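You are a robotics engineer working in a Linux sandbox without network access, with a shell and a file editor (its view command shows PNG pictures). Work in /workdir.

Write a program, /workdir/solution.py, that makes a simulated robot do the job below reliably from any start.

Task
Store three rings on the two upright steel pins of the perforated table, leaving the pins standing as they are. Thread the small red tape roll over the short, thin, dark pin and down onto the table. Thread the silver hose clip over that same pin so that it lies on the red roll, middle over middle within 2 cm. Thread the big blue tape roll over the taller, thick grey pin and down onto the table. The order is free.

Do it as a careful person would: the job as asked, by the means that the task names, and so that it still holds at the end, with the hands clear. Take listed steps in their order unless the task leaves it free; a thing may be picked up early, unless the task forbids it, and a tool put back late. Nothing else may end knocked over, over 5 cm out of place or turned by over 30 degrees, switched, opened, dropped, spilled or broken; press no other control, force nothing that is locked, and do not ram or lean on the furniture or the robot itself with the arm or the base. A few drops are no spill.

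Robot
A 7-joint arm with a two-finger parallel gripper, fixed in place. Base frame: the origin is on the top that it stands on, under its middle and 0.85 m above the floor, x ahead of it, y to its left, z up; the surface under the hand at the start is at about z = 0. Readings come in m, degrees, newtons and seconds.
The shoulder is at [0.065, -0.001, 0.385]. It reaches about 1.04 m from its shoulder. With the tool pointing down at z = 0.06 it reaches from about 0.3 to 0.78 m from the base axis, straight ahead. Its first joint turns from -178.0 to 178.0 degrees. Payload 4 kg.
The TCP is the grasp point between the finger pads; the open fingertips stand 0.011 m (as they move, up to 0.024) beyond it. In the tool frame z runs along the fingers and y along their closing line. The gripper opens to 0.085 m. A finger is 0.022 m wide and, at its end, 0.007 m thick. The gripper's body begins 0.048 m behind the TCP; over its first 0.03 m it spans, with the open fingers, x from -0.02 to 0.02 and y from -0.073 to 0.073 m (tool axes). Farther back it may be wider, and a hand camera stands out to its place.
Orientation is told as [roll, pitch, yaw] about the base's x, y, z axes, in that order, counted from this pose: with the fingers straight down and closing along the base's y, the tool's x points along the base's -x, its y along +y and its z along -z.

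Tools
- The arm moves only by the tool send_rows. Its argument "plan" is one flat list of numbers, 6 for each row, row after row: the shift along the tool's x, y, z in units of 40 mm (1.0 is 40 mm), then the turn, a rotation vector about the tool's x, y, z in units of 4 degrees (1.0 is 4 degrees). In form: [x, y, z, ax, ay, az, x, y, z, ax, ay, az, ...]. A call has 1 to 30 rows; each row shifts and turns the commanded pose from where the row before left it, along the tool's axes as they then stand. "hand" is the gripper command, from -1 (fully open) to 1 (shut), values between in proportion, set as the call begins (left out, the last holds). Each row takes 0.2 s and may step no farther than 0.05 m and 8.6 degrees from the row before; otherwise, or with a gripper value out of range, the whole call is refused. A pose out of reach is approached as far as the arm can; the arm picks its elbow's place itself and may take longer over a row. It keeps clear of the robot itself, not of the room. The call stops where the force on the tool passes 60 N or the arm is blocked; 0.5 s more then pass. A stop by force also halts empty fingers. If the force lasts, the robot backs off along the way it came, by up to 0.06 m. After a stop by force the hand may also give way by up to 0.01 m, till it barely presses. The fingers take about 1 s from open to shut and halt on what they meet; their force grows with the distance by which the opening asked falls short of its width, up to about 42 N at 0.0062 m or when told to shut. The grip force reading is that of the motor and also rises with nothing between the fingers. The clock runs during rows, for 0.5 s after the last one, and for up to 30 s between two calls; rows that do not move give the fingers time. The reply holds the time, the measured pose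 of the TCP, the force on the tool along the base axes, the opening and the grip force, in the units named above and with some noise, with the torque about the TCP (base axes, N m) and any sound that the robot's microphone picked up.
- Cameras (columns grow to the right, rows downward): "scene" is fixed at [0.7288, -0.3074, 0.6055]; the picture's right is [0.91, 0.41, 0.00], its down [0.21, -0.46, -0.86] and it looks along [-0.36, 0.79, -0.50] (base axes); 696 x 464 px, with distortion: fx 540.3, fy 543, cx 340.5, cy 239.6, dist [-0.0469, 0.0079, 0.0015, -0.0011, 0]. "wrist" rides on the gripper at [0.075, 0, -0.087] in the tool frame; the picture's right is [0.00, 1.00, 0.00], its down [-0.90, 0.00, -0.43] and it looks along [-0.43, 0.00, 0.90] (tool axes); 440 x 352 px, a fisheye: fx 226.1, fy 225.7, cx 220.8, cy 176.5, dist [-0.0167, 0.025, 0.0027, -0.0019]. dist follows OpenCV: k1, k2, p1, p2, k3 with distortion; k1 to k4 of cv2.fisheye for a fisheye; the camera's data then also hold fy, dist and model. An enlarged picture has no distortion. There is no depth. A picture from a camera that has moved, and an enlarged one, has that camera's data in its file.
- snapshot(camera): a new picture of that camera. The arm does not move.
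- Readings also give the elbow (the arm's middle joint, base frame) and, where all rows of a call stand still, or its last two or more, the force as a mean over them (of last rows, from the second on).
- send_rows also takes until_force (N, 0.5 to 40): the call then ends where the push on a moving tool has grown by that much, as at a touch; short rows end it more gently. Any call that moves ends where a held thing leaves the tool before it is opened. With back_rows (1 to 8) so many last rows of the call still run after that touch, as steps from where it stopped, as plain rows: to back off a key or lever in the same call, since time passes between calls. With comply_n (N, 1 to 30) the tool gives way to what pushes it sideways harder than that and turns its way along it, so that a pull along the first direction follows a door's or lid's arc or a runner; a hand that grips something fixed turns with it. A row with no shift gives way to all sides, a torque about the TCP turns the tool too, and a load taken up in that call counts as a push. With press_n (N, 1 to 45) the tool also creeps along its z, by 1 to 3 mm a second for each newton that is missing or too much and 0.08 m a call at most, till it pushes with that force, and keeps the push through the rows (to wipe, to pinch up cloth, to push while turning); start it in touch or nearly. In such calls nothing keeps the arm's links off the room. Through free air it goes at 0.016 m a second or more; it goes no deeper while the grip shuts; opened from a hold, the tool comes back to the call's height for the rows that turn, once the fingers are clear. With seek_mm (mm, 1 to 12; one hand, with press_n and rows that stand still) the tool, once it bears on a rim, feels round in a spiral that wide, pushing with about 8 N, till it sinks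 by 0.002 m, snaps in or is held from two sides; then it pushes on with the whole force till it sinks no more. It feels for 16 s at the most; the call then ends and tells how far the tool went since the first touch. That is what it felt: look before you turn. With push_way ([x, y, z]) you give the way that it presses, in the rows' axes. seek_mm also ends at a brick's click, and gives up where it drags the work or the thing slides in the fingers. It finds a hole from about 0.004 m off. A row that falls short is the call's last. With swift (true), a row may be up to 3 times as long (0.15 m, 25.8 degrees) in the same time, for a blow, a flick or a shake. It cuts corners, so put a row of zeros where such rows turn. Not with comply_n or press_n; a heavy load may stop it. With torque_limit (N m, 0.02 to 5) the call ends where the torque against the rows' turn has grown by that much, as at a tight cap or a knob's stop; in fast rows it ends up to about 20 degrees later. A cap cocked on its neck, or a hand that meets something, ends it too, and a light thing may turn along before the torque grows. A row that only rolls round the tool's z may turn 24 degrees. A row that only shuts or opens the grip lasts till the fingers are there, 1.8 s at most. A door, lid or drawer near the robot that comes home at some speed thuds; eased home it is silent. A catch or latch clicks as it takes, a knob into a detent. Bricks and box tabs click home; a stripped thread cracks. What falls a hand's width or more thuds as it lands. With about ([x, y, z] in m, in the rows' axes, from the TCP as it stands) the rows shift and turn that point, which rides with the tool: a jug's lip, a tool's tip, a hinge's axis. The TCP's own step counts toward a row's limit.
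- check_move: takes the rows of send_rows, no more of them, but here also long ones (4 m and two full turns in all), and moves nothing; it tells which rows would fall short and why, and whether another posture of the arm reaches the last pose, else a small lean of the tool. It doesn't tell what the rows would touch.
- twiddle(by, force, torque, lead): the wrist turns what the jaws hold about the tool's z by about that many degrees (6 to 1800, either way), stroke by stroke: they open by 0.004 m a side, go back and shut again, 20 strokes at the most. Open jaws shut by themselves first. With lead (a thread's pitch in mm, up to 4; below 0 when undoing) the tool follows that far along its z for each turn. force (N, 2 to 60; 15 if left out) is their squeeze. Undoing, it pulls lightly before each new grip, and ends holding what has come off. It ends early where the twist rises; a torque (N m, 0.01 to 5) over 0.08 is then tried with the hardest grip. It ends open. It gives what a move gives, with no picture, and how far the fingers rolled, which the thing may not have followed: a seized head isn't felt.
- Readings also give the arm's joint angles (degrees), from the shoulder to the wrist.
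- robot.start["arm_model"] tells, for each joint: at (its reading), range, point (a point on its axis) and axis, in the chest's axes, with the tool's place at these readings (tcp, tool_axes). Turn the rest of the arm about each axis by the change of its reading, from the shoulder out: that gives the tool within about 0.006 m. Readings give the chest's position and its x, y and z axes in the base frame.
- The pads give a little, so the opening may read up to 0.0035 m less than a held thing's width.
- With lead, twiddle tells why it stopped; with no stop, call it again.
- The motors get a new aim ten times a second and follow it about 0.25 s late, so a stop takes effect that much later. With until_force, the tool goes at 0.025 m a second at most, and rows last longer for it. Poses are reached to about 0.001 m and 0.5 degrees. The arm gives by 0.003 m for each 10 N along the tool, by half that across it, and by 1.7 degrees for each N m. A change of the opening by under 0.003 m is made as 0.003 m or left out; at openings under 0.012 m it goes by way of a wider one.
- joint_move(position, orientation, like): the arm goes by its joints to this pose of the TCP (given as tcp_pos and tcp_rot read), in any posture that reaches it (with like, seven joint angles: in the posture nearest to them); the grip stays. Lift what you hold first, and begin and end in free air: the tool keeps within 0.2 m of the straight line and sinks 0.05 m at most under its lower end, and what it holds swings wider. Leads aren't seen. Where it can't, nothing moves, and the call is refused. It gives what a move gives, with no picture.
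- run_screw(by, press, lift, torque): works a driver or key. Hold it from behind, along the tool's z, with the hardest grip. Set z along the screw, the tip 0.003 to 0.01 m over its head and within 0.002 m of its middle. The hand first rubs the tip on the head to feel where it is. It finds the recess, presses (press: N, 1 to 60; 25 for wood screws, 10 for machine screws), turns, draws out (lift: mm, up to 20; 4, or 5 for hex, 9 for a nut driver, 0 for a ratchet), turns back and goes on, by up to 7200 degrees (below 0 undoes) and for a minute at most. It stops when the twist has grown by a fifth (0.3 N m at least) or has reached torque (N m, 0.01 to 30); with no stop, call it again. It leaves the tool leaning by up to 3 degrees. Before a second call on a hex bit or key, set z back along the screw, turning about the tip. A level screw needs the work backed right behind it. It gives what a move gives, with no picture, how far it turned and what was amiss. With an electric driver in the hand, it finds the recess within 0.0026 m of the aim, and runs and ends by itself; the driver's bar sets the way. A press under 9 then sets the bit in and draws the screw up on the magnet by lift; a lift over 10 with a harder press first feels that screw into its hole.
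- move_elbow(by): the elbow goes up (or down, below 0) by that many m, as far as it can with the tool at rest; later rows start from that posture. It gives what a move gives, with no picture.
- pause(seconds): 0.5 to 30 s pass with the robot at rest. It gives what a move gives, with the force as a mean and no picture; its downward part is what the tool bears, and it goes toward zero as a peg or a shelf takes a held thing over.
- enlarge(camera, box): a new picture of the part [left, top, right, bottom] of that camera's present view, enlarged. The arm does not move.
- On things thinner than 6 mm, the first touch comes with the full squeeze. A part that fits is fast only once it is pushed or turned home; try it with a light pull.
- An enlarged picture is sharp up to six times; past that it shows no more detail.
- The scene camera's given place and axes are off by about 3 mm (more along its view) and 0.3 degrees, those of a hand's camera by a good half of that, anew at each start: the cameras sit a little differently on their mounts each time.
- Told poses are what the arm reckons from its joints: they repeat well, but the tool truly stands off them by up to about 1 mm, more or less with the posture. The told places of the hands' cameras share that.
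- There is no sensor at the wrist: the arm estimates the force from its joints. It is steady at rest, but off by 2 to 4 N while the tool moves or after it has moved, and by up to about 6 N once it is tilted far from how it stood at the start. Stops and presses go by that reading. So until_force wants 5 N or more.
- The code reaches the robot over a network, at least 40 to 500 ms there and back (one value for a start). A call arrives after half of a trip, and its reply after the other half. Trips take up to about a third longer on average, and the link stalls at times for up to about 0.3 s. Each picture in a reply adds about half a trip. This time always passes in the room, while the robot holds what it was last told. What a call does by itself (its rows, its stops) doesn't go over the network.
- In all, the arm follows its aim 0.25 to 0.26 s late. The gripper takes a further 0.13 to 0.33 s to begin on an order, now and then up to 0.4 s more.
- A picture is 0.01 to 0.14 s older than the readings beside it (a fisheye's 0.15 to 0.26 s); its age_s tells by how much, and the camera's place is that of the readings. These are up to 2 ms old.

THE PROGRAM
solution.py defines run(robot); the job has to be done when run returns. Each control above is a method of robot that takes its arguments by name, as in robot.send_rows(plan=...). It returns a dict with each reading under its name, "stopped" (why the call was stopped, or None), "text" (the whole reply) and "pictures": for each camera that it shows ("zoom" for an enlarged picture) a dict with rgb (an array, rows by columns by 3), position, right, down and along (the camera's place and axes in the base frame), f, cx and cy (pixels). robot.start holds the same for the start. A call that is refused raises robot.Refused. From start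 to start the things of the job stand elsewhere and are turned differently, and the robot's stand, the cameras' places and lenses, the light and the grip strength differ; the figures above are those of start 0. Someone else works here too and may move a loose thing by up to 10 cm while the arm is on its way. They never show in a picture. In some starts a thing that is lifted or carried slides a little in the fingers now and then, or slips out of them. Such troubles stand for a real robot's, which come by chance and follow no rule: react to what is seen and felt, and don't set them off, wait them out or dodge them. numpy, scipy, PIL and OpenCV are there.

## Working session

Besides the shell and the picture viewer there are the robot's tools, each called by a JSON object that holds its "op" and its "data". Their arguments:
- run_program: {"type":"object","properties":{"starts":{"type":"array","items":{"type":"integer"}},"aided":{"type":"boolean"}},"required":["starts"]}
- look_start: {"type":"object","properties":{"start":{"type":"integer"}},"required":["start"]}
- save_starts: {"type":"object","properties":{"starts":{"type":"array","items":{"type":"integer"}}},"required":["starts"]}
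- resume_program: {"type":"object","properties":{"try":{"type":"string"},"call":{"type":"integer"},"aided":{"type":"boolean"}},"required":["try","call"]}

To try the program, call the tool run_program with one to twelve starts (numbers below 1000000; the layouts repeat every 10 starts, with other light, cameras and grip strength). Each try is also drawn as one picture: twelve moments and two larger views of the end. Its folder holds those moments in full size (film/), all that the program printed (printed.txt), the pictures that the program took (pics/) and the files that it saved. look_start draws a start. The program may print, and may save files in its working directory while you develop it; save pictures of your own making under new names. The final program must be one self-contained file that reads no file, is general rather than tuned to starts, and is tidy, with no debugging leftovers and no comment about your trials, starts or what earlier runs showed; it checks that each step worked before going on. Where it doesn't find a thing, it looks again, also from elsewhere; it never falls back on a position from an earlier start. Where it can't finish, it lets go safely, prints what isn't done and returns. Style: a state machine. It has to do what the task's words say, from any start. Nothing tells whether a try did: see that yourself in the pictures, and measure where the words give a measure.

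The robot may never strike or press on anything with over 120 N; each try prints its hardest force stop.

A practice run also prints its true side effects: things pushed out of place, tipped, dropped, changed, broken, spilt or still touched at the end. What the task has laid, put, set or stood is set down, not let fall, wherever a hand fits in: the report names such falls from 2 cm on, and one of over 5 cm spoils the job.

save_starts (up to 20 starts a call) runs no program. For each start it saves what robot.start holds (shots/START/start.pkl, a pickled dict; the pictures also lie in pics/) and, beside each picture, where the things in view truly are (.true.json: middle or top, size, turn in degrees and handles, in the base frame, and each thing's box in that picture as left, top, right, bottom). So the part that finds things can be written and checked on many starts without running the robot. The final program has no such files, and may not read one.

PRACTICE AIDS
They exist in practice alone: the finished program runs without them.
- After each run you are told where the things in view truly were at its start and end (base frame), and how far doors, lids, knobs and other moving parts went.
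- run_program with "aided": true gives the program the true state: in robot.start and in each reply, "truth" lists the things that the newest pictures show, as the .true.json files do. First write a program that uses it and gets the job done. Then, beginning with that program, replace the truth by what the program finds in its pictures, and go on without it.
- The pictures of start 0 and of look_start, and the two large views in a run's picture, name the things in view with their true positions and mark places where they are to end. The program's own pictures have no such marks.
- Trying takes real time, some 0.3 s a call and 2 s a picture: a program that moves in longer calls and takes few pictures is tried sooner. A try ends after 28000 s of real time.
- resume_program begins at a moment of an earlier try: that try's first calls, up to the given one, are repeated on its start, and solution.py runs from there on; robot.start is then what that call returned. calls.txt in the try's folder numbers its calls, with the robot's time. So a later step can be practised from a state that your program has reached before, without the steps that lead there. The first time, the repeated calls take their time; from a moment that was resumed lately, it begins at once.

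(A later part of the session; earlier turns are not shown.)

```bash
cd /workdir && ls runs/033_start3011 runs/033_start3011/pics | head -30; wc -l runs/033_start3011/log.txt; tail -120 runs/033_start3011/log.txt | cut -c1-170
```

```text
runs/033_start3011:
calls.txt
dev.pkl
film
film.png
log.txt
pics
printed.txt
solution.py

runs/033_start3011/pics:
000_scene.json
000_scene.png
000_wrist.json
000_wrist.png
009_wrist.json
009_wrist.png
011_wrist.json
011_wrist.png
014_wrist.json
014_wrist.png
016_wrist.json
016_wrist.png
018_wrist.json
018_wrist.png
021_wrist.json
021_wrist.png
023_wrist.json
023_wrist.png
027_wrist.json
1567 runs/033_start3011/log.txt
  fit hose clip -> [(619.3,-598.9,17.8) tilt28 s0.47] TRUE (578.1,334.2,25.0) tilt91 yaw31.0 0.4s
  face 0 s0.47 tilt28 TRUE (578.1,334.2,25.0) tilt91 yaw31.0
  fit hose clip -> [(619.0,-598.8,18.5) tilt28 s0.47] TRUE (578.1,334.2,25.0) tilt91 yaw31.0 0.4s
  face 0 s0.47 tilt28 TRUE (578.1,334.2,25.0) tilt91 yaw31.0
    #731 t1312.3 send n7  (530.6,-507.5,97.6) [0.0, 25.2, 156.0] F[0.0, 1.3, -0.5] gap85.1/0.1 q[-53, 58, -1, 78, -28, 23, 52] e0.61  
    #732 t1314.4 send n7  (537.1,-426.5,99.7) [0.3, 19.8, 138.1] F[0.5, 1.3, -1.1] gap85.1/0.1 q[-33, 54, 16, 88, -32, 22, 26] e0.63  
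    #733 enlarge [170, 36, 276, 130]
  candidates hose clip -> ([(619.5,-501.1,10.0) tilt0 s0.35]) 0.0s
  fit hose clip -> [(621.0,-500.8,10.0) tilt0 s0.36] TRUE (578.1,334.2,25.0) tilt91 yaw31.0 0.2s
  face -1 s0.36 tilt0 TRUE (578.1,334.2,25.0) tilt91 yaw31.0
  fit hose clip -> [(617.4,-499.4,14.9) tilt17 s0.43] TRUE (578.1,334.2,25.0) tilt91 yaw31.0 0.4s
  face 1 s0.43 tilt17 TRUE (578.1,334.2,25.0) tilt91 yaw31.0
  fit hose clip -> [(617.3,-499.4,15.2) tilt17 s0.43] TRUE (578.1,334.2,25.0) tilt91 yaw31.0 0.3s
  face 1 s0.43 tilt17 TRUE (578.1,334.2,25.0) tilt91 yaw31.0
    #734 t1317.9 send n8  (521.1,-461.8,98.8) [0.2, 20.1, 157.9] F[-0.1, 1.7, -0.8] gap85.1/0.1 q[-48, 55, 3, 83, -26, 26, 49] e0.62  
    #735 t1320.2 send n8  (507.4,-498.7,100.3) [-0.1, 19.8, 178.1] F[0.9, 2.1, -0.2] gap85.1/0.1 q[-58, 60, -5, 71, -19, 39, 67] e0.59  
    #736 enlarge [170, 35, 275, 129]
  candidates hose clip -> ([(619.5,-499.9,10.0) tilt0 s0.34]) 0.0s
  fit hose clip -> [(620.9,-499.5,10.0) tilt0 s0.38] TRUE (578.1,334.2,25.0) tilt91 yaw31.0 0.2s
  face 0 s0.38 tilt0 TRUE (578.1,334.2,25.0) tilt91 yaw31.0
  fit hose clip -> [(619.1,-499.3,17.5) tilt28 s0.49] TRUE (578.1,334.2,25.0) tilt91 yaw31.0 0.4s
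  face 0 s0.49 tilt28 TRUE (578.1,334.2,25.0) tilt91 yaw31.0
  fit hose clip -> [(619.1,-499.3,17.7) tilt28 s0.49] TRUE (578.1,334.2,25.0) tilt91 yaw31.0 0.3s
  face 0 s0.49 tilt28 TRUE (578.1,334.2,25.0) tilt91 yaw31.0
  route (<(507.4,-498.7,190.3) h-2 l20> <(425.2,10.4,270.1) h38 l21> <(155.5,450.0,350.0) h78 l22> <(155.5,450.0,350.0) h78 l22>) 0.4s
    #737 t1323.7 send n6  (507.7,-499.4,190.4) [-0.1, 19.8, 178.1] F[0.4, 0.1, -1.1] gap85.1/0.0 q[-57, 52, -4, 68, -17, 49, 64] e0.64  
    #738 t1326.8 send n12  (465.1,-244.1,231.2) [0.0, 20.4, -161.7] F[0.0, 0.4, 0.0] gap85.1/0.1 q[-54, 30, -16, 109, -18, 33, 73] e0.75  
    #739 t1329.9 send n12  (425.1,9.8,269.8) [-0.1, 20.9, -142.1] F[0.4, 0.1, -0.2] gap85.1/0.1 q[-36, 13, -28, 128, -20, 28, 64] e0.80  
    #740 t1332.9 send n12  (290.4,230.4,310.3) [0.0, 21.5, -122.0] F[0.9, -0.6, 0.1] gap85.1/0.1 q[-15, -2, -50, 133, -20, 30, 39] e0.80  
    #741 t1336.0 send n12  (155.4,449.3,349.4) [-0.1, 21.8, -101.9] F[0.4, -0.7, 0.3] gap85.1/0.0 q[36, 17, -51, 110, 24, 40, -22] e0.79  
    #742 snapshot 
    #743 enlarge [112, 1, 331, 205]
    #744 t1338.6 send n7  (43.4,459.9,349.5) [0.3, 22.3, -87.8] F[1.7, 1.3, 0.6] gap85.1/0.0 q[49, 17, -54, 110, 27, 40, -24] e0.79  
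    #745 snapshot 
    #746 enlarge [112, 2, 330, 207]
  candidates hose clip -> ([(338.8,555.0,10.0) tilt0 s0.37] [(167.5,553.7,10.0) tilt0 s0.33] [(-1.2,441.2,10.0) tilt0 s0.31]) 0.7s
  route (<(43.4,459.9,349.5) h92 l22> <(205.4,458.0,240.0) h78 l11> <(337.7,551.6,130.4) h63 l0> <(337.7,551.6,120.4) h63 l0>) 0.1s
    #747 t1342.8 send n10  (205.1,457.2,240.0) [0.1, 11.0, -102.4] F[-0.7, 0.7, -0.1] gap85.1/0.0 q[44, 34, -41, 105, 34, 42, -24] e0.74  
    #748 t1344.5 move n0  (205.1,457.1,240.2) [0.2, 11.0, -102.4] F[0.8, 0.5, -0.2] gap85.1/0.0 q[59, 29, -18, 106, 14, 37, -6] e0.75  
    #749 t1347.1 send n10  (337.6,552.5,130.3) [-0.2, 0.0, -116.4] F[-0.5, 1.1, -0.4] gap85.1/0.1 q[58, 58, -12, 65, 12, 58, -7] e0.61  
    #750 t1348.4 send n3  (338.0,550.8,120.0) [-0.2, 0.0, -116.9] F[-0.2, 2.1, 0.3] gap85.1/0.1 q[58, 59, -12, 66, 12, 56, -7] e0.60  
    #751 enlarge [171, 105, 274, 207]
  candidates hose clip -> ([(322.6,520.9,10.0) tilt0 s0.23]) 0.0s
  fit hose clip -> [(331.7,518.2,10.0) tilt0 s0.34] TRUE (578.1,334.2,25.0) tilt91 yaw31.0 0.3s
  face 0 s0.34 tilt0 TRUE (578.1,334.2,25.0) tilt91 yaw31.0
  fit hose clip -> [(340.3,531.2,32.5) tilt32 s0.47] TRUE (578.1,334.2,25.0) tilt91 yaw31.0 0.6s
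  face 0 s0.47 tilt32 TRUE (578.1,334.2,25.0) tilt91 yaw31.0
  fit hose clip -> [(341.8,561.2,22.2) tilt39 s0.35] TRUE (578.1,334.2,25.0) tilt91 yaw31.0 0.4s
  face 0 s0.35 tilt39 TRUE (578.1,334.2,25.0) tilt91 yaw31.0
    #752 t1352.3 send n8  (339.1,551.4,120.8) [0.1, 0.0, -97.0] F[-0.4, 2.3, -1.2] gap85.1/0.1 q[56, 60, -16, 65, 16, 57, 10] e0.60  
    #753 t1354.6 send n8  (340.0,551.8,120.3) [-0.1, -0.1, -76.5] F[-0.6, 1.4, -0.5] gap85.1/0.1 q[54, 60, -21, 65, 21, 58, 28] e0.59  
    #754 enlarge [172, 105, 274, 207]
  candidates hose clip -> ([(335.2,550.9,10.0) tilt0 s0.26]) 0.0s
  fit hose clip -> [(336.6,551.4,10.0) tilt0 s0.27] TRUE (578.1,334.2,25.0) tilt91 yaw31.0 0.2s
  face 0 s0.27 tilt0 TRUE (578.1,334.2,25.0) tilt91 yaw31.0
  fit hose clip -> [(335.0,554.3,24.0) tilt21 s0.33] TRUE (578.1,334.2,25.0) tilt91 yaw31.0 0.5s
  face 0 s0.33 tilt21 TRUE (578.1,334.2,25.0) tilt91 yaw31.0
  fit hose clip -> [(335.0,554.4,24.4) tilt21 s0.33] TRUE (578.1,334.2,25.0) tilt91 yaw31.0 0.4s
  face 0 s0.33 tilt21 TRUE (578.1,334.2,25.0) tilt91 yaw31.0
    #755 t1358.2 send n7  (243.3,497.6,109.9) [-0.1, 10.0, -88.9] F[-0.2, 1.4, -1.1] gap85.1/0.1 q[56, 48, -17, 99, 19, 26, 8] e0.67  
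    #756 t1360.3 send n7  (146.2,442.0,99.6) [0.3, 20.0, -100.9] F[1.5, 1.4, -0.5] gap85.1/0.1 q[81, 42, 3, 126, 11, -8, -11] e0.70  
    #757 enlarge [170, 34, 275, 128]
  candidates hose clip -> ([(153.2,585.0,10.0) tilt0 s0.35]) 0.1s
  fit hose clip -> [(154.2,585.7,10.0) tilt0 s0.37] TRUE (578.1,334.2,25.0) tilt91 yaw31.0 0.3s
  face 0 s0.37 tilt0 TRUE (578.1,334.2,25.0) tilt91 yaw31.0
  fit hose clip -> [(154.1,585.9,10.8) tilt5 s0.40] TRUE (578.1,334.2,25.0) tilt91 yaw31.0 0.8s
  face 0 s0.40 tilt5 TRUE (578.1,334.2,25.0) tilt91 yaw31.0
  fit hose clip -> [(163.3,553.6,56.0) tilt18 s0.45] TRUE (578.1,334.2,25.0) tilt91 yaw31.0 0.4s
    #758 t1364.1 send n6  (165.2,458.5,96.8) [0.1, 26.6, -87.8] F[0.0, -0.7, 0.8] gap85.1/0.1 q[69, 45, -3, 127, 24, -18, -3] e0.68  
    #759 t1366.0 send n6  (185.0,474.5,95.2) [0.1, 33.6, -74.1] F[-0.9, 1.1, -0.8] gap85.1/0.1 q[52, 49, -12, 124, 44, -22, 3] e0.66  
    #760 t1367.8 send n6  (203.4,489.4,92.5) [-0.3, 39.8, -61.2] F[-0.6, 1.7, 0.2] gap85.1/0.0 q[30, 59, -32, 115, 80, -11, -7] e0.60  
    #761 t1369.5 move n0  (203.6,489.3,92.4) [-0.4, 39.8, -61.2] F[-0.7, 0.9, -0.4] gap85.1/0.1 q[46, 54, -9, 115, 82, -30, -16] e0.63  
    #762 enlarge [172, 105, 275, 207]
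  candidates hose clip -> ([(139.4,577.8,10.0) tilt0 s0.40]) 0.0s
  fit hose clip -> [(141.6,580.3,10.0) tilt0 s0.41] TRUE (578.1,334.2,25.0) tilt91 yaw31.0 0.2s
  face 0 s0.41 tilt0 TRUE (578.1,334.2,25.0) tilt91 yaw31.0
  fit hose clip -> [(150.5,559.4,34.1) tilt35 s0.53] TRUE (578.1,334.2,25.0) tilt91 yaw31.0 0.7s
  face -1 s0.53 tilt35 TRUE (578.1,334.2,25.0) tilt91 yaw31.0
  fit hose clip -> [(150.6,559.2,34.3) tilt35 s0.53] TRUE (578.1,334.2,25.0) tilt91 yaw31.0 0.4s
  face -1 s0.53 tilt35 TRUE (578.1,334.2,25.0) tilt91 yaw31.0
    #763 t1373.0 send n6  (135.2,472.4,101.7) [-0.1, 26.6, -68.3] F[-0.6, 0.5, 0.0] gap85.1/0.1 q[63, 45, -9, 122, 61, -13, -18] e0.68  
    #764 t1374.9 send n6  (68.1,453.9,110.9) [0.1, 13.2, -74.6] F[0.0, 1.9, 0.7] gap85.1/0.0 q[71, 43, -21, 118, 50, 13, -28] e0.69  
    #765 t1376.8 send n6  (-0.9,438.5,119.9) [-0.2, 0.1, -82.3] F[1.3, 1.7, -0.2] gap85.1/0.0 q[78, 46, -30, 106, 37, 37, -33] e0.68  
    #766 t1378.5 move n0  (-0.8,438.5,120.0) [-0.3, 0.1, -82.2] F[-1.4, 2.5, -0.8] gap85.1/0.1 q[89, 43, -12, 107, 16, 32, -14] e0.70  
    #767 enlarge [173, 106, 275, 208]
  candidates hose clip -> () 0.0s
  fit hose clip -> [(-0.9,440.1,10.0) tilt0 s0.14] TRUE (578.1,334.2,25.0) tilt91 yaw31.0 0.3s
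  face 0 s0.14 tilt0 TRUE (578.1,334.2,25.0) tilt91 yaw31.0
  fit hose clip -> [(-1.3,446.9,27.4) tilt49 s0.27] TRUE (578.1,334.2,25.0) tilt91 yaw31.0 0.6s
  face 0 s0.27 tilt49 TRUE (578.1,334.2,25.0) tilt91 yaw31.0
    #768 t1382.1 send n8  (0.6,438.6,120.2) [-0.2, 0.1, -62.4] F[-0.5, 1.7, 0.1] gap85.1/0.1 q[86, 44, -18, 107, 22, 33, 0] e0.69  
    #769 t1384.3 send n8  (2.5,439.9,120.4) [0.3, -0.4, -42.2] F[-0.4, 1.0, -1.5] gap85.1/0.0 q[83, 44, -22, 106, 29, 35, 15] e0.69  
    #770 enlarge [170, 104, 273, 206]
  candidates hose clip -> () 0.0s
  fit hose clip -> [(1.5,440.7,10.0) tilt0 s0.11] TRUE (578.1,334.2,25.0) tilt91 yaw31.0 0.3s
  face 0 s0.11 tilt0 TRUE (578.1,334.2,25.0) tilt91 yaw31.0
  fit hose clip -> [(-7.2,443.2,20.3) tilt40 s0.25] TRUE (578.1,334.2,25.0) tilt91 yaw31.0 0.7s
  face 0 s0.25 tilt40 TRUE (578.1,334.2,25.0) tilt91 yaw31.0
== CHOOSE hose clip t1384.3 
== REVIEW hose clip t1384.3 
    #771 t1387.7 send n7  (101.3,431.8,121.6) [0.0, -0.3, -61.0] F[-0.9, 2.0, 1.1] gap85.1/0.1 q[72, 43, -19, 108, 24, 33, 12] e0.69  
    #772 t1389.8 send n7  (200.6,421.5,124.0) [0.2, -0.1, -80.4] F[-0.7, 0.9, -0.9] gap85.1/0.1 q[61, 43, -16, 106, 20, 34, 10] e0.69  
    #773 t1391.9 send n7  (299.3,413.3,126.2) [0.3, -0.2, -99.6] F[-1.3, 2.3, -0.8] gap85.1/0.1 q[52, 45, -12, 99, 15, 38, 8] e0.69  
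    #774 t1393.9 send n7  (398.3,404.7,126.7) [0.0, 0.1, -118.8] F[-1.0, 1.4, -0.7] gap85.1/0.2 q[45, 49, -9, 89, 10, 43, 4] e0.66  
    #775 t1396.0 send n7  (496.8,395.9,129.7) [-0.2, -0.1, -137.7] F[-1.7, 2.2, -1.0] gap85.1/0.1 q[40, 54, -5, 73, 5, 53, -3] e0.63  
    #776 enlarge [162, 95, 285, 217]
  candidates red tape roll -> ([(499.1,397.6,19.0) tilt0 s0.64]) 0.1s
  fit red tape roll -> [(499.6,398.4,19.0) tilt0 s0.86] TRUE (499.0,399.0,19.5) tilt0 yaw-43.0 0.3s
    #777 enlarge [177, 117, 269, 208]
  candidates short pin -> ([(499.9,398.9,40.0) tilt0 s0.61]) 0.0s
  fit short pin -> [(500.2,399.4,40.0) tilt0 s0.85] TRUE (500.0,400.0,40.0) tilt0 yaw90.0 0.2s
    #778 t1399.9 send n10  (345.0,534.8,134.5) [0.2, -0.2, -118.5] F[0.7, 0.8, -1.1] gap85.1/0.0 q[58, 56, -8, 68, 8, 56, -6] e0.62  
    #779 enlarge [137, 74, 308, 244]
  candidates blue tape roll -> ([(346.0,536.5,25.0) tilt0 s0.65]) 0.1s
  fit blue tape roll -> [(346.5,537.4,25.0) tilt0 s0.92] TRUE (346.0,538.0,25.5) tilt0 yaw159.0 0.4s
    #780 enlarge [156, 100, 285, 229]
  candidates tall pin -> ([(349.7,549.5,75.0) tilt0 s0.64]) 0.0s
  fit tall pin -> [(350.3,550.1,75.0) tilt0 s0.86] TRUE (350.0,550.0,75.5) tilt0 yaw90.0 0.2s
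== FINISH hose clip t1399.9 
    #781 t1403.0 send n6 {'until_force': 15} (345.2,534.3,159.7) [0.2, -0.2, -118.0] F[-0.3, 1.1, -1.2] gap85.1/0.1 q[58, 54, -8, 68, 8, 59, -5] e0.63  
```

```bash
cd /workdir && grep -n "^==\|^!!" runs/033_start3011/log.txt | sed -n '20,50p' | cut -c1-140; n=$(grep -n "== TURN_OVER" runs/033_start3011/log.txt | tail -1 | cut -d: -f1); sed -n "$((n-8)),$((n+110))p" runs/033_start3011/log.txt | cut -c1-200
```

```text
192:== REACH blue tape roll t201.2 
212:== GRIP blue tape roll t221.1 
217:== CARRY blue tape roll t227.1 Hold((-3.6,-45.8,12.9) ax[0.77, -0.01, -0.64] gap21.0)
223:== THREAD blue tape roll t235.6 Hold((-3.8,-45.4,13.6) ax[0.76, -0.01, -0.65] gap21.0)
226:== SEAT blue tape roll t239.1 Hold((-3.8,-45.4,13.6) ax[0.76, -0.01, -0.65] gap21.0)
229:== RELEASE blue tape roll t244.6 Hold((-3.8,-45.4,13.6) ax[0.76, -0.01, -0.65] gap21.0)
232:== LOCATE blue tape roll t249.9 
247:== CHOOSE blue tape roll t268.8 
248:== LOCATE hose clip t268.8 
255:== TURN_OVER hose clip t274.7 
290:== PUT_DOWN hose clip t313.1 Hold((-0.4,0.0,27.0) ax[-0.74, 0.0, -0.67] gap50.5)
304:!! Stuck stopped in row 6: the held thing left the tool; the commanded pose is now the measured one
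305:== RECOVER hose clip t337.9 Hold((-0.4,0.0,27.0) ax[-0.74, 0.0, -0.67] gap50.5)
308:== LOCATE hose clip t341.0 
323:== SEARCH hose clip t352.8 
726:== CHOOSE hose clip t702.4 
727:== LOCATE hose clip t702.4 
742:== SEARCH hose clip t716.1 
1141:== CHOOSE hose clip t1047.0 
1142:== LOCATE hose clip t1047.0 
1157:== SEARCH hose clip t1061.2 
1546:== CHOOSE hose clip t1384.3 
1547:== REVIEW hose clip t1384.3 
1566:== FINISH hose clip t1399.9 
== CHOOSE blue tape roll t268.8 
== LOCATE hose clip t268.8 
    #151 t272.4 send n8  (468.3,441.9,128.3) [0.0, 0.0, -132.3] F[-0.7, 2.2, -0.5] gap85.1/0.1 q[44, 56, -6, 70, 6, 54, -3] e0.62  
    #152 t274.7 send n8  (591.0,350.6,121.9) [0.0, -0.1, -146.4] F[-1.2, 2.9, -0.5] gap85.1/0.0 q[32, 61, -3, 60, 3, 59, -2] e0.59  
    #153 enlarge [171, 105, 273, 206]
  candidates hose clip -> ([(592.6,353.7,10.0) tilt0 s0.63]) 0.0s
  fit hose clip -> [(593.7,352.7,10.0) tilt0 s0.92] TRUE (594.4,352.8,12.0) tilt0 yaw77.0 0.3s
  face 1 s0.92 tilt0 TRUE (594.4,352.8,12.0) tilt0 yaw77.0
== TURN_OVER hose clip t274.7 
  plan_grip  -> (Hold((-4.1,0.0,17.3) ax[0.87, 0.0, -0.5] gap42.0) <(600.1,341.0,22.2) h103 l60>) 0.0s
    #154 t277.4 send n7  (592.8,349.1,108.1) [0.1, -0.1, -129.2] F[-0.4, 1.6, 0.6] gap85.1/0.0 q[30, 62, -7, 60, 7, 58, 14] e0.58  
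    #155 t279.4 send n7  (596.2,345.5,94.4) [0.0, 0.0, -111.3] F[-0.3, 2.0, 0.7] gap85.1/0.1 q[28, 64, -11, 60, 12, 57, 29] e0.57  
    #156 t281.5 send n7  (597.3,343.5,80.1) [0.0, 0.0, -94.1] F[-0.5, 0.4, 0.5] gap85.1/0.1 q[26, 65, -14, 60, 16, 56, 44] e0.56  
    #157 t283.6 send n7  (600.4,340.9,67.4) [0.0, -0.1, -76.5] F[-0.1, 2.1, 0.7] gap85.1/0.1 q[25, 67, -18, 59, 20, 56, 60] e0.55  
    #158 t285.1 send n1 {'hand': -0.51} (600.4,340.9,67.4) [0.0, -0.1, -76.5] F[-0.1, 2.1, 0.7] gap64.2/0.1 q[25, 67, -18, 59, 20, 56, 60] e0.55  
    #159 t287.4 send n8  (600.2,340.8,67.7) [0.1, 19.9, -76.4] F[-0.6, 1.1, 0.3] gap64.2/0.1 q[9, 69, -32, 67, 13, 46, 74] e0.54  
    #160 t289.3 move n0  (600.1,341.1,67.9) [0.1, 19.9, -76.4] F[-0.7, 1.1, -0.3] gap64.2/0.1 q[18, 65, -10, 67, -15, 46, 92] e0.56  
    #161 t291.6 send n8  (600.5,340.8,67.3) [0.2, 40.3, -76.3] F[0.1, 0.4, -0.2] gap64.2/0.0 q[2, 72, -24, 68, -24, 46, 110] e0.52  
    #162 t293.2 move n0  (600.1,341.1,67.1) [0.2, 40.3, -76.3] F[-0.2, 1.8, -0.7] gap64.2/0.1 q[8, 70, -11, 68, -40, 50, 120] e0.53  
    #163 t295.2 send n7  (600.4,340.6,66.6) [-0.7, 59.8, -77.4] F[-0.3, 0.6, 1.3] gap64.2/0.1 q[-1, 81, -20, 62, -46, 60, 131] e0.46  
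    #164 enlarge [170, 194, 270, 288]
  candidates hose clip -> ([(593.6,352.0,10.0) tilt0 s0.59]) 0.0s
  fit hose clip -> [(594.0,352.6,10.0) tilt0 s0.80] TRUE (594.4,352.8,12.0) tilt0 yaw77.0 0.3s
  face 1 s0.80 tilt0 TRUE (594.4,352.8,12.0) tilt0 yaw77.0
  fit hose clip -> [(593.8,352.4,10.7) tilt2 s0.81] TRUE (594.4,352.8,12.0) tilt0 yaw77.0 0.6s
  face 1 s0.81 tilt2 TRUE (594.4,352.8,12.0) tilt0 yaw77.0
  fit hose clip -> [(593.7,352.5,10.5) tilt2 s0.81] TRUE (594.4,352.8,12.0) tilt0 yaw77.0 0.4s
  face 1 s0.81 tilt2 TRUE (594.4,352.8,12.0) tilt0 yaw77.0
    #165 t298.5 send n4  (601.0,341.0,52.5) [0.3, 59.8, -76.4] F[0.5, 1.5, 1.8] gap64.2/0.1 q[-1, 82, -20, 62, -46, 60, 132] e0.44  
    #166 t300.5 send n7 {'until_force': 8} (599.6,341.1,22.2) [0.1, 60.2, -76.5] F[0.5, 1.1, 1.6] gap64.2/0.1 q[-1, 86, -20, 58, -46, 60, 133] e0.41  
    #167 enlarge [155, 157, 285, 283]
  candidates hose clip -> ([(593.0,352.0,10.0) tilt0 s0.56]) 0.0s
  fit hose clip -> [(593.5,353.1,10.0) tilt0 s0.80] TRUE (594.4,352.8,12.0) tilt0 yaw77.0 0.2s
  face 0 s0.80 tilt0 TRUE (594.4,352.8,12.0) tilt0 yaw77.0
  fit hose clip -> [(593.4,352.9,10.1) tilt3 s0.82] TRUE (594.4,352.8,12.0) tilt0 yaw77.0 0.7s
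  face 1 s0.82 tilt3 TRUE (594.4,352.8,12.0) tilt0 yaw77.0
  fit hose clip -> [(593.4,352.8,10.2) tilt2 s0.82] TRUE (594.4,352.8,12.0) tilt0 yaw77.0 0.3s
  face 1 s0.82 tilt2 TRUE (594.4,352.8,12.0) tilt0 yaw77.0
    #168 t304.0 send n1 {'hand': 1.0} (599.6,341.2,22.5) [0.2, 60.2, -76.4] F[0.6, 1.2, 1.9] gap50.5/33.3 q[-1, 86, -20, 59, -46, 60, 133] e0.41  
    #169 t306.3 send n8 {'until_force': 12} (599.2,341.4,57.3) [0.2, 60.2, -76.4] F[0.4, 0.9, -0.7] gap50.2/31.8 q[-2, 82, -21, 62, -46, 60, 132] e0.45  
    #170 t308.6 send n8  (600.1,341.0,61.4) [-0.2, 40.2, -76.6] F[0.3, 1.5, -0.4] gap50.2/32.1 q[9, 70, -10, 68, -41, 51, 120] e0.53  
    #171 t310.9 send n8  (599.2,341.5,63.7) [0.4, 20.0, -76.6] F[0.6, 1.5, -0.5] gap50.2/31.9 q[25, 64, 4, 69, -32, 48, 102] e0.57  
    #172 t313.1 send n8  (600.9,341.2,66.7) [-0.2, -0.1, -76.4] F[-0.3, 1.9, -0.1] gap50.2/31.6 q[40, 66, 18, 60, -20, 57, 83] e0.55  
== PUT_DOWN hose clip t313.1 Hold((-0.4,0.0,27.0) ax[-0.74, 0.0, -0.67] gap50.5)
  plan_put_down  -> <(605.0,335.5,27.8) h-57 l48> 0.0s
    #173 t315.4 send n8  (601.0,340.7,66.9) [-0.2, 0.0, -96.4] F[-0.8, 2.6, -0.9] gap50.2/31.5 q[42, 67, 24, 60, -26, 58, 66] e0.55  
    #174 t317.7 send n8  (602.1,339.4,67.1) [-0.2, -0.1, -116.2] F[-0.5, 1.9, -0.7] gap50.2/31.4 q[43, 67, 27, 60, -30, 59, 48] e0.54  
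    #175 t320.0 send n8  (602.2,339.0,66.7) [0.1, -0.2, -136.4] F[-0.4, 1.8, -1.2] gap50.2/32.3 q[45, 68, 31, 60, -33, 60, 30] e0.54  
    #176 t321.5 move n0  (602.5,339.2,67.2) [0.1, -0.1, -136.3] F[0.3, 1.5, -0.6] gap50.2/32.2 q[39, 66, 17, 60, -18, 56, 22] e0.55  
    #177 t323.8 send n8  (603.2,337.8,66.7) [0.0, -0.1, -156.9] F[-1.1, 2.0, -0.9] gap50.2/31.2 q[40, 67, 21, 60, -23, 57, 4] e0.55  
    #178 t325.9 send n7  (603.2,338.3,68.4) [-0.2, 0.0, -176.1] F[0.5, 3.1, -0.8] gap50.2/31.4 q[42, 67, 24, 60, -27, 58, -13] e0.55  
    #179 t328.1 send n8  (603.9,336.7,67.1) [-0.3, 0.0, 163.2] F[-1.2, 1.8, -1.7] gap50.2/31.4 q[43, 67, 28, 61, -31, 58, -31] e0.54  
    #180 t330.2 send n7  (604.1,335.9,67.1) [0.3, 0.0, 143.6] F[0.5, 2.4, -0.2] gap50.2/31.0 q[45, 68, 32, 60, -34, 60, -49] e0.54  
    #181 t331.9 move n0  (604.6,335.8,67.6) [0.2, 0.0, 143.6] F[0.7, 1.2, -1.4] gap50.2/31.2 q[37, 66, 14, 60, -15, 56, -60] e0.56  
    #182 t334.2 send n8  (605.0,335.4,66.8) [0.2, -0.1, 123.3] F[-0.3, 2.1, -0.4] gap50.2/31.5 q[39, 66, 18, 60, -20, 57, -77] e0.55  
    #183 t336.0 send n6  (604.4,336.1,66.5) [-0.2, -16.1, 123.5] F[-0.7, 2.0, -1.4] gap50.2/31.6 q[27, 68, 8, 58, -27, 60, -66] e0.54  
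    #184 t337.9 send n6  (605.5,335.1,64.4) [0.3, -31.9, 123.2] F[-1.5, 1.8, 3.5] gap38.4/1.9 q[17, 74, 0, 50, -33, 70, -59] e0.50 stopped in row 6: the held thing left the tool;  
!! Stuck stopped in row 6: the held thing left the tool; the commanded pose is now the measured one
== RECOVER hose clip t337.9 Hold((-0.4,0.0,27.0) ax[-0.74, 0.0, -0.67] gap50.5)
    #185 t340.2 send n1 {'hand': -0.42} (606.3,335.3,66.0) [0.2, -31.8, 123.2] F[-0.8, 1.8, 0.0] gap60.4/0.0 q[18, 74, 0, 49, -33, 70, -59] e0.50  
    #186 t341.0 send n1 {'until_force': 12} (605.2,335.1,68.6) [0.2, -31.8, 123.2] F[-1.0, 1.4, -0.8] gap60.4/0.0 q[17, 74, 0, 50, -33, 70, -59] e0.50  
== LOCATE hose clip t341.0 
    #187 t343.3 send n7  (603.2,336.7,78.5) [0.0, -25.5, 141.3] F[-0.4, 2.4, 0.1] gap60.4/0.0 q[22, 76, 3, 38, -25, 80, -52] e0.49  
    #188 t345.4 send n7  (601.2,339.3,89.5) [0.1, -19.3, 159.1] F[-0.6, 2.0, -0.2] gap60.4/0.0 q[26, 76, 4, 33, -18, 85, -42] e0.49  
    #189 t347.4 send n7  (599.2,340.8,100.0) [0.3, -12.7, 176.7] F[-1.3, 3.4, -0.1] gap60.4/0.0 q[30, 72, 5, 38, -11, 81, -29] e0.51  
    #190 t349.5 send n7  (596.8,343.5,109.7) [0.0, -6.2, -164.9] F[-0.2, 0.7, -0.5] gap60.4/0.1 q[33, 66, 4, 49, -6, 70, -14] e0.55  
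    #191 t351.5 send n7  (594.5,344.8,120.0) [0.0, -0.2, -147.1] F[-0.4, 2.1, -0.7] gap60.4/0.1 q[33, 61, 1, 60, -1, 59, 1] e0.59  
    #192 t352.8 send n1 {'hand': -1.0} (594.6,344.9,121.0) [0.0, -0.2, -147.1] F[0.0, 2.1, -0.8] gap85.1/0.0 q[33, 61, 1, 60, -1, 60, 1] e0.59  
    #193 enlarge [172, 105, 274, 207]
  candidates hose clip -> ([(548.9,342.5,10.0) tilt0 s0.22]) 0.0s
  fit hose clip -> [(549.7,341.9,10.0) tilt0 s0.19] TRUE (578.1,334.2,25.0) tilt91 yaw31.0 0.3s
  face 0 s0.19 tilt0 TRUE (578.1,334.2,25.0) tilt91 yaw31.0
  fit hose clip -> [(553.3,344.4,20.5) tilt42 s0.26] TRUE (578.1,334.2,25.0) tilt91 yaw31.0 0.9s
  face 0 s0.26 tilt42 TRUE (578.1,334.2,25.0) tilt91 yaw31.0
  fit hose clip -> [(596.5,353.1,27.7) tilt41 s0.28] TRUE (578.1,334.2,25.0) tilt91 yaw31.0 0.5s
  face 0 s0.28 tilt41 TRUE (578.1,334.2,25.0) tilt91 yaw31.0
== SEARCH hose clip t352.8 
    #194 t357.2 send n8  (562.5,324.4,252.4) [0.1, 20.0, -147.1] F[1.3, 0.6, -2.0] gap85.1/0.0 q[33, 35, 0, 92, 0, 33, 0] e0.73  
    #195 enlarge [122, 60, 321, 257]
  candidates hose clip -> ([(564.9,144.7,10.0) tilt0 s0.28] [(591.1,162.2,10.0) tilt0 s0.26]) 0.2s
    #196 t359.8 send n7  (563.0,233.5,185.8) [-0.2, 10.2, -155.9] F[-0.2, 3.4, -0.3] gap85.1/0.1 q[26, 40, 1, 93, -2, 36, 1] e0.71  
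    #197 t361.9 send n7  (561.5,142.5,121.0) [0.2, 0.2, -164.0] F[-0.1, 2.6, 0.0] gap85.1/0.0 q[18, 48, 3, 91, -3, 41, 3] e0.67  
    #198 enlarge [170, 105, 273, 207]
  candidates hose clip -> () 0.0s
  fit hose clip -> [(563.5,145.6,10.0) tilt0 s0.10] TRUE (578.1,334.2,25.0) tilt91 yaw31.0 0.3s
  face 0 s0.10 tilt0 TRUE (578.1,334.2,25.0) tilt91 yaw31.0
  fit hose clip -> [(561.2,141.4,19.2) tilt34 s0.27] TRUE (578.1,334.2,25.0) tilt91 yaw31.0 0.8s
  face 0 s0.27 tilt34 TRUE (578.1,334.2,25.0) tilt91 yaw31.0
    #199 t365.0 send n4  (588.5,161.1,120.6) [-0.2, -0.2, -163.1] F[-1.5, 1.3, -0.1] gap85.1/0.1 q[18, 51, 2, 83, -3, 46, 2] e0.65  
    #200 enlarge [172, 106, 275, 207]
  candidates hose clip -> () 0.0s
  fit hose clip -> [(594.4,160.8,10.0) tilt0 s0.09] TRUE (578.1,334.2,25.0) tilt91 yaw31.0 0.3s
  face 0 s0.09 tilt0 TRUE (578.1,334.2,25.0) tilt91 yaw31.0
  fit hose clip -> [(600.2,161.1,23.5) tilt37 s0.25] TRUE (578.1,334.2,25.0) tilt91 yaw31.0 0.7s
  face 0 s0.25 tilt37 TRUE (578.1,334.2,25.0) tilt91 yaw31.0
    #201 t368.8 send n8  (590.6,222.0,119.5) [-0.2, -0.3, -140.8] F[0.5, 0.3, -0.3] gap85.1/0.1 q[21, 54, -3, 77, 3, 50, 15] e0.63  
    #202 t371.0 send n8  (594.0,283.3,121.1) [0.0, -0.2, -119.2] F[-0.4, -1.1, -1.6] gap85.1/0.0 q[24, 57, -8, 69, 8, 54, 28] e0.61  
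    #203 t373.2 send n8  (598.2,343.5,120.3) [0.0, -0.1, -97.0] F[-0.6, -0.4, -1.3] gap85.1/0.1 q[27, 62, -13, 59, 13, 60, 43] e0.58  
    #204 enlarge [171, 105, 273, 207]
  candidates hose clip -> () 0.0s
  fit hose clip -> [(594.4,345.4,10.0) tilt0 s0.13] TRUE (578.1,334.2,25.0) tilt91 yaw31.0 0.3s
  face 0 s0.13 tilt0 TRUE (578.1,334.2,25.0) tilt91 yaw31.0
  fit hose clip -> [(600.7,345.9,25.4) tilt37 s0.26] TRUE (578.1,334.2,25.0) tilt91 yaw31.0 0.6s
  face 0 s0.26 tilt37 TRUE (578.1,334.2,25.0) tilt91 yaw31.0
    #205 t377.0 send n8  (597.2,344.5,120.2) [0.1, 0.2, -117.0] F[0.3, 1.7, -0.8] gap85.1/0.1 q[29, 61, -8, 60, 8, 59, 26] e0.59  
    #206 t379.3 send n8  (596.2,344.9,119.8) [-0.1, -0.1, -137.2] F[0.3, 1.2, -1.0] gap85.1/0.1 q[31, 61, -4, 60, 4, 60, 8] e0.59  
    #207 t381.3 send n7  (596.1,345.8,120.3) [0.1, -0.1, -156.9] F[-1.1, 1.4, -0.2] gap85.1/0.1 q[34, 61, 2, 60, -2, 60, -8] e0.59  
    #208 t383.6 send n8  (594.6,347.4,120.2) [0.0, -0.1, -177.2] F[1.2, 0.4, -0.1] gap85.1/0.1 q[36, 61, 7, 60, -7, 60, -26] e0.59  
    #209 t385.6 send n7  (593.6,348.1,121.1) [-0.1, -0.1, 163.1] F[-1.0, 2.1, 0.2] gap85.1/0.0 q[38, 61, 11, 60, -11, 60, -43] e0.59  
    #210 enlarge [172, 105, 274, 206]
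  candidates hose clip -> ([(573.5,323.9,10.0) tilt0 s0.22]) 0.0s
  fit hose clip -> [(574.1,324.1,10.0) tilt0 s0.23] TRUE (578.1,334.2,25.0) tilt91 yaw31.0 0.3s
  face 0 s0.23 tilt0 TRUE (578.1,334.2,25.0) tilt91 yaw31.0
  fit hose clip -> [(575.2,335.0,33.1) tilt37 s0.40] TRUE (578.1,334.2,25.0) tilt91 yaw31.0 1.0s
  face 0 s0.40 tilt37 TRUE (578.1,334.2,25.0) tilt91 yaw31.0
  fit hose clip -> [(593.6,349.3,20.0) tilt29 s0.29] TRUE (578.1,334.2,25.0) tilt91 yaw31.0 0.4s
  face 0 s0.29 tilt29 TRUE (578.1,334.2,25.0) tilt91 yaw31.0
    #211 t389.8 send n7  (561.8,364.1,127.1) [0.2, 0.3, -177.6] F[1.0, 1.9, -0.4] gap85.1/0.0 q[39, 58, 7, 66, -7, 57, -30] e0.61  
    #212 t392.1 send n8  (529.6,380.9,133.3) [-0.2, -0.2, -157.6] F[0.9, 1.3, -1.0] gap85.1/0.0 q[40, 56, 2, 69, -2, 55, -15] e0.62  
```

```bash
cd /workdir && sed -n 222,295p src/d_plan.py
```

```text
    """The cost of setting the held ring down on its pin with each of the twists."""
    ring, pin = hold.ring, PIN_OF[hold.ring]
    pin_top = room.things[pin].top
    hand = np.vstack([hand_spheres(hold.gap), hand_spheres(hold.gap + RELEASE_SLACK[ring])])
    margin = hold.pin_room[0]
    costs = np.full(len(TWISTS), 10 * np.exp(-margin / 0.003) if margin > 0.001 else np.inf)
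    for i, heading in enumerate(room.bearing(pin_top) + TWISTS):
        pose = hold.pose_on_pin(pin_top, SEAT_HEIGHT[ring], heading)
        wall = room.clearance(pose.to_base(hold.spheres[:, :3]), hold.spheres[:, 3], STACK[ring])
        costs[i] += room.cost(pose, hand, STACK[ring], SEAT_HEIGHT[ring] - 0.005)
        costs[i] += 4 * np.exp(-wall / 0.006) if wall > -0.001 else np.inf
    return costs


def turning_costs(twist):
    """The cost of turning the hand from one twist to each of the twists."""
    return abs(TWISTS - wrap(twist)) / 120


def plan_threading(room, hold, pose):
    """The best heading for threading the ring that is now held at `pose`, or None."""
    twist = pose.heading - room.bearing(hold.sighting(pose).top)
    costs = threading_costs(room, hold) + turning_costs(twist)
    return cheapest(zip(costs, room.bearing(room.things[PIN_OF[hold.ring]].top) + TWISTS))


def housing_grip(sighting, heading):
    """Cost and width of a grip across the clip, given where its screw housing lies."""
    off_line = abs(wrap(2 * (azimuth_of(sighting.housing) - heading - 90))) / 2
    cost = np.interp(off_line, [0, 12, 25, 50, 65, 90], [2.5, 2.5, 5, 5, 0.3, 0])
    return cost, off_line < 55


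def plan_grip(room, ring, threaded=False, turning=False):
    """The best way to take a ring, as (hold, tool pose), or None if there is none.

    With `threaded`, the same grip must also serve to set the ring down on its pin. With
    `turning`, it is a steep grip from the side, to turn the clip over. That brings the far side
    to the bottom, and with the housing there the clip would stay standing on edge.
    """
    seen = room.things[ring]
    axis = seen.axis if seen.tilt > 6 else UP
    leans = TURNING_LEANS[:1] if turning else LEANS[ring]
    twists = TWISTS[abs(TWISTS) >= 70] if turning else TWISTS
    best_cost, best = np.inf, None
    for lean, side, extra in product(leans, (0,) if ring in SPANNED else (-1, 1), (0, 0.003)):
        hold = Hold.planned(ring, lean, side, GRIP_WIDTH[ring], TIP_HEIGHT[ring] + extra)
        base_cost = ((lean - IDEAL_LEAN[ring]) / 25) ** 2 + 1000 * extra
        if base_cost >= best_cost:
            continue
        onward = threading_costs(room, hold) if threaded else np.zeros(len(TWISTS))
        hand = np.vstack([hand_spheres(hold.gap), hand_spheres(APPROACH_GAP[ring])])
        for twist in twists:
            heading, top = room.bearing(seen.top) + twist, seen.top
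            cost = base_cost + (onward + turning_costs(twist)).min()
            if cost >= best_cost:
                continue
            if seen.housing is not None:
                awkward, on_housing = housing_grip(seen, heading)
                across = direction(heading + 90)
                cost += awkward + turning * 8 * max(seen.housing @ direction(heading), 0)
                top = top + on_housing * 0.0035 * np.sign(across @ seen.housing) * across
            pose = hold.pose(top, heading, axis)
            cost += room.cost(pose, hand, (ring,), 0.0005)
            if cost < best_cost:
                best_cost, best = cost, (hold, pose)
    return best


def plan_righting(room, ring):
    """A grip across a ring that leans or stands on edge, as (hold, tool pose), or None.

    The hold understates a steep tilt: laid down as if level, the ring touches the table
    with its edge and then topples flat by itself.
```

```bash
cd /workdir && grep -n "recognise_upset" -B14 runs/033_start3011/log.txt | grep -v "face \|send\|move" | cut -c1-170 | sed -n 1,60p
```

```text
385-    #227 enlarge [118, 55, 327, 264]
386-  fit hose clip -> [(524.7,402.0,23.3) tilt42 s0.35] TRUE (578.1,334.2,25.0) tilt91 yaw31.0 0.4s
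387-  fit hose clip -> [(525.5,409.5,26.1) tilt50 s0.34] TRUE (578.1,334.2,25.0) tilt91 yaw31.0 0.4s
388-  fit hose clip -> [(517.3,401.0,29.8) tilt66 s0.37] TRUE (578.1,334.2,25.0) tilt91 yaw31.0 0.5s
389-  fit hose clip -> [(525.5,409.4,26.3) tilt51 s0.34] TRUE (578.1,334.2,25.0) tilt91 yaw31.0 0.5s
390-  fit hose clip -> [(527.0,408.3,27.6) tilt54 s0.34] TRUE (578.1,334.2,25.0) tilt91 yaw31.0 0.5s
391-  fit hose clip -> [(524.7,402.0,23.4) tilt42 s0.35] TRUE (578.1,334.2,25.0) tilt91 yaw31.0 0.5s
392-  fit hose clip -> [(524.2,396.9,23.6) tilt45 s0.33] TRUE (578.1,334.2,25.0) tilt91 yaw31.0 0.4s
393-  fit hose clip -> [(522.4,411.7,25.0) tilt49 s0.32] TRUE (578.1,334.2,25.0) tilt91 yaw31.0 0.5s
394:  recognise_upset hose clip -> None 9.4s
--
807-    #428 enlarge [118, 56, 327, 264]
808-  fit hose clip -> [(524.9,402.3,24.5) tilt42 s0.35] TRUE (578.1,334.2,25.0) tilt91 yaw31.0 0.5s
809-  fit hose clip -> [(525.2,407.8,26.3) tilt50 s0.32] TRUE (578.1,334.2,25.0) tilt91 yaw31.0 0.5s
810-  fit hose clip -> [(520.6,397.3,33.5) tilt70 s0.38] TRUE (578.1,334.2,25.0) tilt91 yaw31.0 0.5s
811-  fit hose clip -> [(525.4,407.9,26.5) tilt49 s0.32] TRUE (578.1,334.2,25.0) tilt91 yaw31.0 0.5s
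812-  fit hose clip -> [(525.1,396.6,23.7) tilt49 s0.32] TRUE (578.1,334.2,25.0) tilt91 yaw31.0 0.5s
813-  fit hose clip -> [(525.3,407.8,26.7) tilt51 s0.32] TRUE (578.1,334.2,25.0) tilt91 yaw31.0 0.5s
814-  fit hose clip -> [(524.9,402.3,24.5) tilt42 s0.35] TRUE (578.1,334.2,25.0) tilt91 yaw31.0 0.5s
815-  fit hose clip -> [(519.3,415.1,23.2) tilt53 s0.33] TRUE (578.1,334.2,25.0) tilt91 yaw31.0 0.5s
816:  recognise_upset hose clip -> None 10.5s
--
1217-    #621 enlarge [118, 55, 327, 264]
1218-  fit hose clip -> [(524.5,404.2,23.3) tilt31 s0.36] TRUE (578.1,334.2,25.0) tilt91 yaw31.0 0.5s
1219-  fit hose clip -> [(524.8,409.9,26.5) tilt49 s0.34] TRUE (578.1,334.2,25.0) tilt91 yaw31.0 0.5s
1220-  fit hose clip -> [(524.8,409.9,26.4) tilt49 s0.34] TRUE (578.1,334.2,25.0) tilt91 yaw31.0 0.5s
1221-  fit hose clip -> [(517.5,400.3,28.3) tilt70 s0.36] TRUE (578.1,334.2,25.0) tilt91 yaw31.0 0.5s
1222-  fit hose clip -> [(526.3,409.6,27.7) tilt55 s0.34] TRUE (578.1,334.2,25.0) tilt91 yaw31.0 0.5s
1223-  fit hose clip -> [(526.1,399.2,24.3) tilt30 s0.34] TRUE (578.1,334.2,25.0) tilt91 yaw31.0 0.5s
1224-  fit hose clip -> [(523.7,392.1,23.9) tilt46 s0.34] TRUE (578.1,334.2,25.0) tilt91 yaw31.0 0.5s
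1225-  fit hose clip -> [(523.0,413.6,26.3) tilt50 s0.33] TRUE (578.1,334.2,25.0) tilt91 yaw31.0 0.5s
1226:  recognise_upset hose clip -> None 9.6s
```

```bash
cd /workdir && cat dev/up.py | head -70; echo ------; cat dev/up2.py | head -70; cat dev/mont.py
```

```text
import sys,time; sys.path.insert(0,'dev')
from ov import *
F=[f for f in fits('014_start47') if f['shape'] is CLIP and f['first'] and f['T']['tilt']>80]
V=[f['view'] for f in F]
for idx in ([0,3,4],):
    vs=[V[i] for i in idx]; t=time.time()
    s=recognise_upset(CLIP,vs,np.array([.5,.4,.02]),.07,[(np.array([.5,.398,0]),.0186)]); print(idx,s.top-s.axis*.005,s.axis,s.score,time.time()-t,F[0]['T'])
ims=[]
for v in [V[i] for i in (0,3,4)]:
    im=v.rgb[...,::-1].copy(); draw(im,v,CLIP,s,(0,255,255)); ims.append(im)
F=[f for f in fits('014_start46') if f['shape'] is CLIP and f['first'] and f['T']['tilt']==118]
print(len(F))
vs=[f['view'] for f in F]
s=recognise_upset(CLIP,vs,np.array([.5,.4,.02]),.07,[(np.array([.5,.398,0]),.0186)]); print(s.top-s.axis*.005,s.axis,s.score,F[0]['T'])
for v in vs[:3]:
    im=v.rgb[...,::-1].copy(); draw(im,v,CLIP,s,(0,255,255)); ims.append(im)
cv2.imwrite('/tmp/m.png',mont(ims,3,440))
------
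import sys,time; sys.path.insert(0,'dev')
from ov import *
F=[f for f in fits('014_start47') if f['shape'] is CLIP and f['first'] and f['T']['tilt']>80]
V=[F[i]['view'] for i in (0,3,4)]
for az in (70,90,110):
    g=Sighting(np.array([.48,.437,.028])+.005*direction(az),direction(az))
    s=fit(CLIP,V,g,.004*np.eye(3),.2*around(g.axis,4)[:2],10000)
    print(s.top-.005*s.axis,s.axis,s.score,[outline_support(CLIP,v,v.edges(s.top,b),s.top[None],s.axis[None]).round(2)[0] for b in (0,.002) for v in V])
ims=[]
for v in V:
    im=v.rgb[...,::-1].copy(); draw(im,v,CLIP,s,(0,255,255)); ims.append(im)
for v in V:
    e=v.edges(s.top,0); ims.append(cv2.cvtColor(np.uint8(np.dstack([(np.degrees(np.arctan2(e[...,1],e[...,0]))%360)/2,255+0*e[...,0],255*np.hypot(e[...,0],e[...,1])])),cv2.COLOR_HSV2BGR))
cv2.imwrite('/tmp/m.png',mont(ims,3,440))
import sys, cv2, numpy as np
def mont(ims,cols=3,w=None):
    if w: ims=[cv2.resize(i,(w,int(i.shape[0]*w/i.shape[1])),interpolation=cv2.INTER_AREA if w<i.shape[1] else cv2.INTER_CUBIC) for i in ims]
    ims=[cv2.cvtColor(i,cv2.COLOR_GRAY2BGR) if i.ndim==2 else i for i in ims]
    H=max(i.shape[0] for i in ims); W=max(i.shape[1] for i in ims)
    out=np.zeros((H*((len(ims)+cols-1)//cols),W*cols,3),np.uint8)
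    for k,i in enumerate(ims):
        r,c=divmod(k,cols); out[r*H:r*H+i.shape[0],c*W:c*W+i.shape[1]]=i
    return out
if __name__=='__main__':
    cv2.imwrite(sys.argv[1],mont([cv2.imread(f) for f in sys.argv[4:]],int(sys.argv[2]),int(sys.argv[3])))
```

```bash
cd /workdir && sed -n 368,386p runs/033_start3011/log.txt | grep -n enlarge; ls runs/033_start3011/pics | grep -E "^2[12][0-9]_.*png"; cat dev/ov.py; python3 dev/mont.py /tmp/m.png 3 500 $(ls runs/033_start3011/pics/2{1,2}*_zoom.png | tail -4 | head -3)
```

```text
7:    #216 enlarge [118, 55, 327, 263]
11:    #220 enlarge [117, 55, 326, 264]
18:    #227 enlarge [118, 55, 327, 264]
229_zoom.png
import sys,pickle; sys.path.insert(0,'dev')
from mont import mont
exec(open('dev/sol.py').read())
SH={s.name:s for s in (RED,BLUE,CLIP,SHORT_PIN,TALL_PIN)}
NAMES = {RED: "insulating tape", BLUE: "masking tape", CLIP: "hose clip", SHORT_PIN: "short stop pin", TALL_PIN: "long stop pin"}
def mkview(d):
    v=View.__new__(View); v.__dict__.update(d); v.__dict__.setdefault('explained',np.zeros(v.rgb.shape[:2],np.uint8)); return v
def fits(run):
    out=[]; last=None
    for name,a,r,T,line,state in pickle.load(open(f'runs/{run}/dev.pkl','rb'))['fits']:
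        sh=SH[a[0]]; t=T.get(NAMES[sh]); c=None
        if t:
            c=np.array(t['centre'],float); c[2]+=t['size'][2]/2
            if sh is CLIP: c-=0.0037*direction(t['yaw']-90.0)
        out.append(dict(shape=sh,view=mkview(a[1]),guess=Sighting(**a[2]),seen=Sighting(**r),true=c,T=t,state=state,first=a[1]['rgb'] is not last))
        last=a[1]['rgb']
    return out
def draw(im,v,sh,s,col):
    o=around(s.axis,36)
    for d in (0,sh.height):
        for p in v.project(s.top-d*s.axis+sh.radius*o): cv2.circle(im,(int(p[0]*8),int(p[1]*8)),8,col,-1,cv2.LINE_AA,3)
def pic(f,gain=1.4):
    im=np.uint8(np.clip(f['view'].rgb[...,::-1]*gain,0,255)).copy()
    draw(im,f['view'],f['shape'],f['seen'],(0,255,255))
    if f['true'] is not None: draw(im,f['view'],f['shape'],Sighting(f['true'],UP),(0,255,0))
    cv2.putText(im,f"{f['state']} {f['seen'].score:.2f}",(5,20),0,.6,(255,255,255),1)
    return im
if __name__=='__main__':
    F=[f for r in sys.argv[2:] for f in fits(r) if sys.argv[1] in f['shape'].name and f['first']]
    cv2.imwrite('/tmp/m.png',mont([pic(f) for f in F[:12]],4 if len(F)>9 else 3,400))ls: cannot access 'runs/033_start3011/pics/21*_zoom.png': No such file or directory
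```

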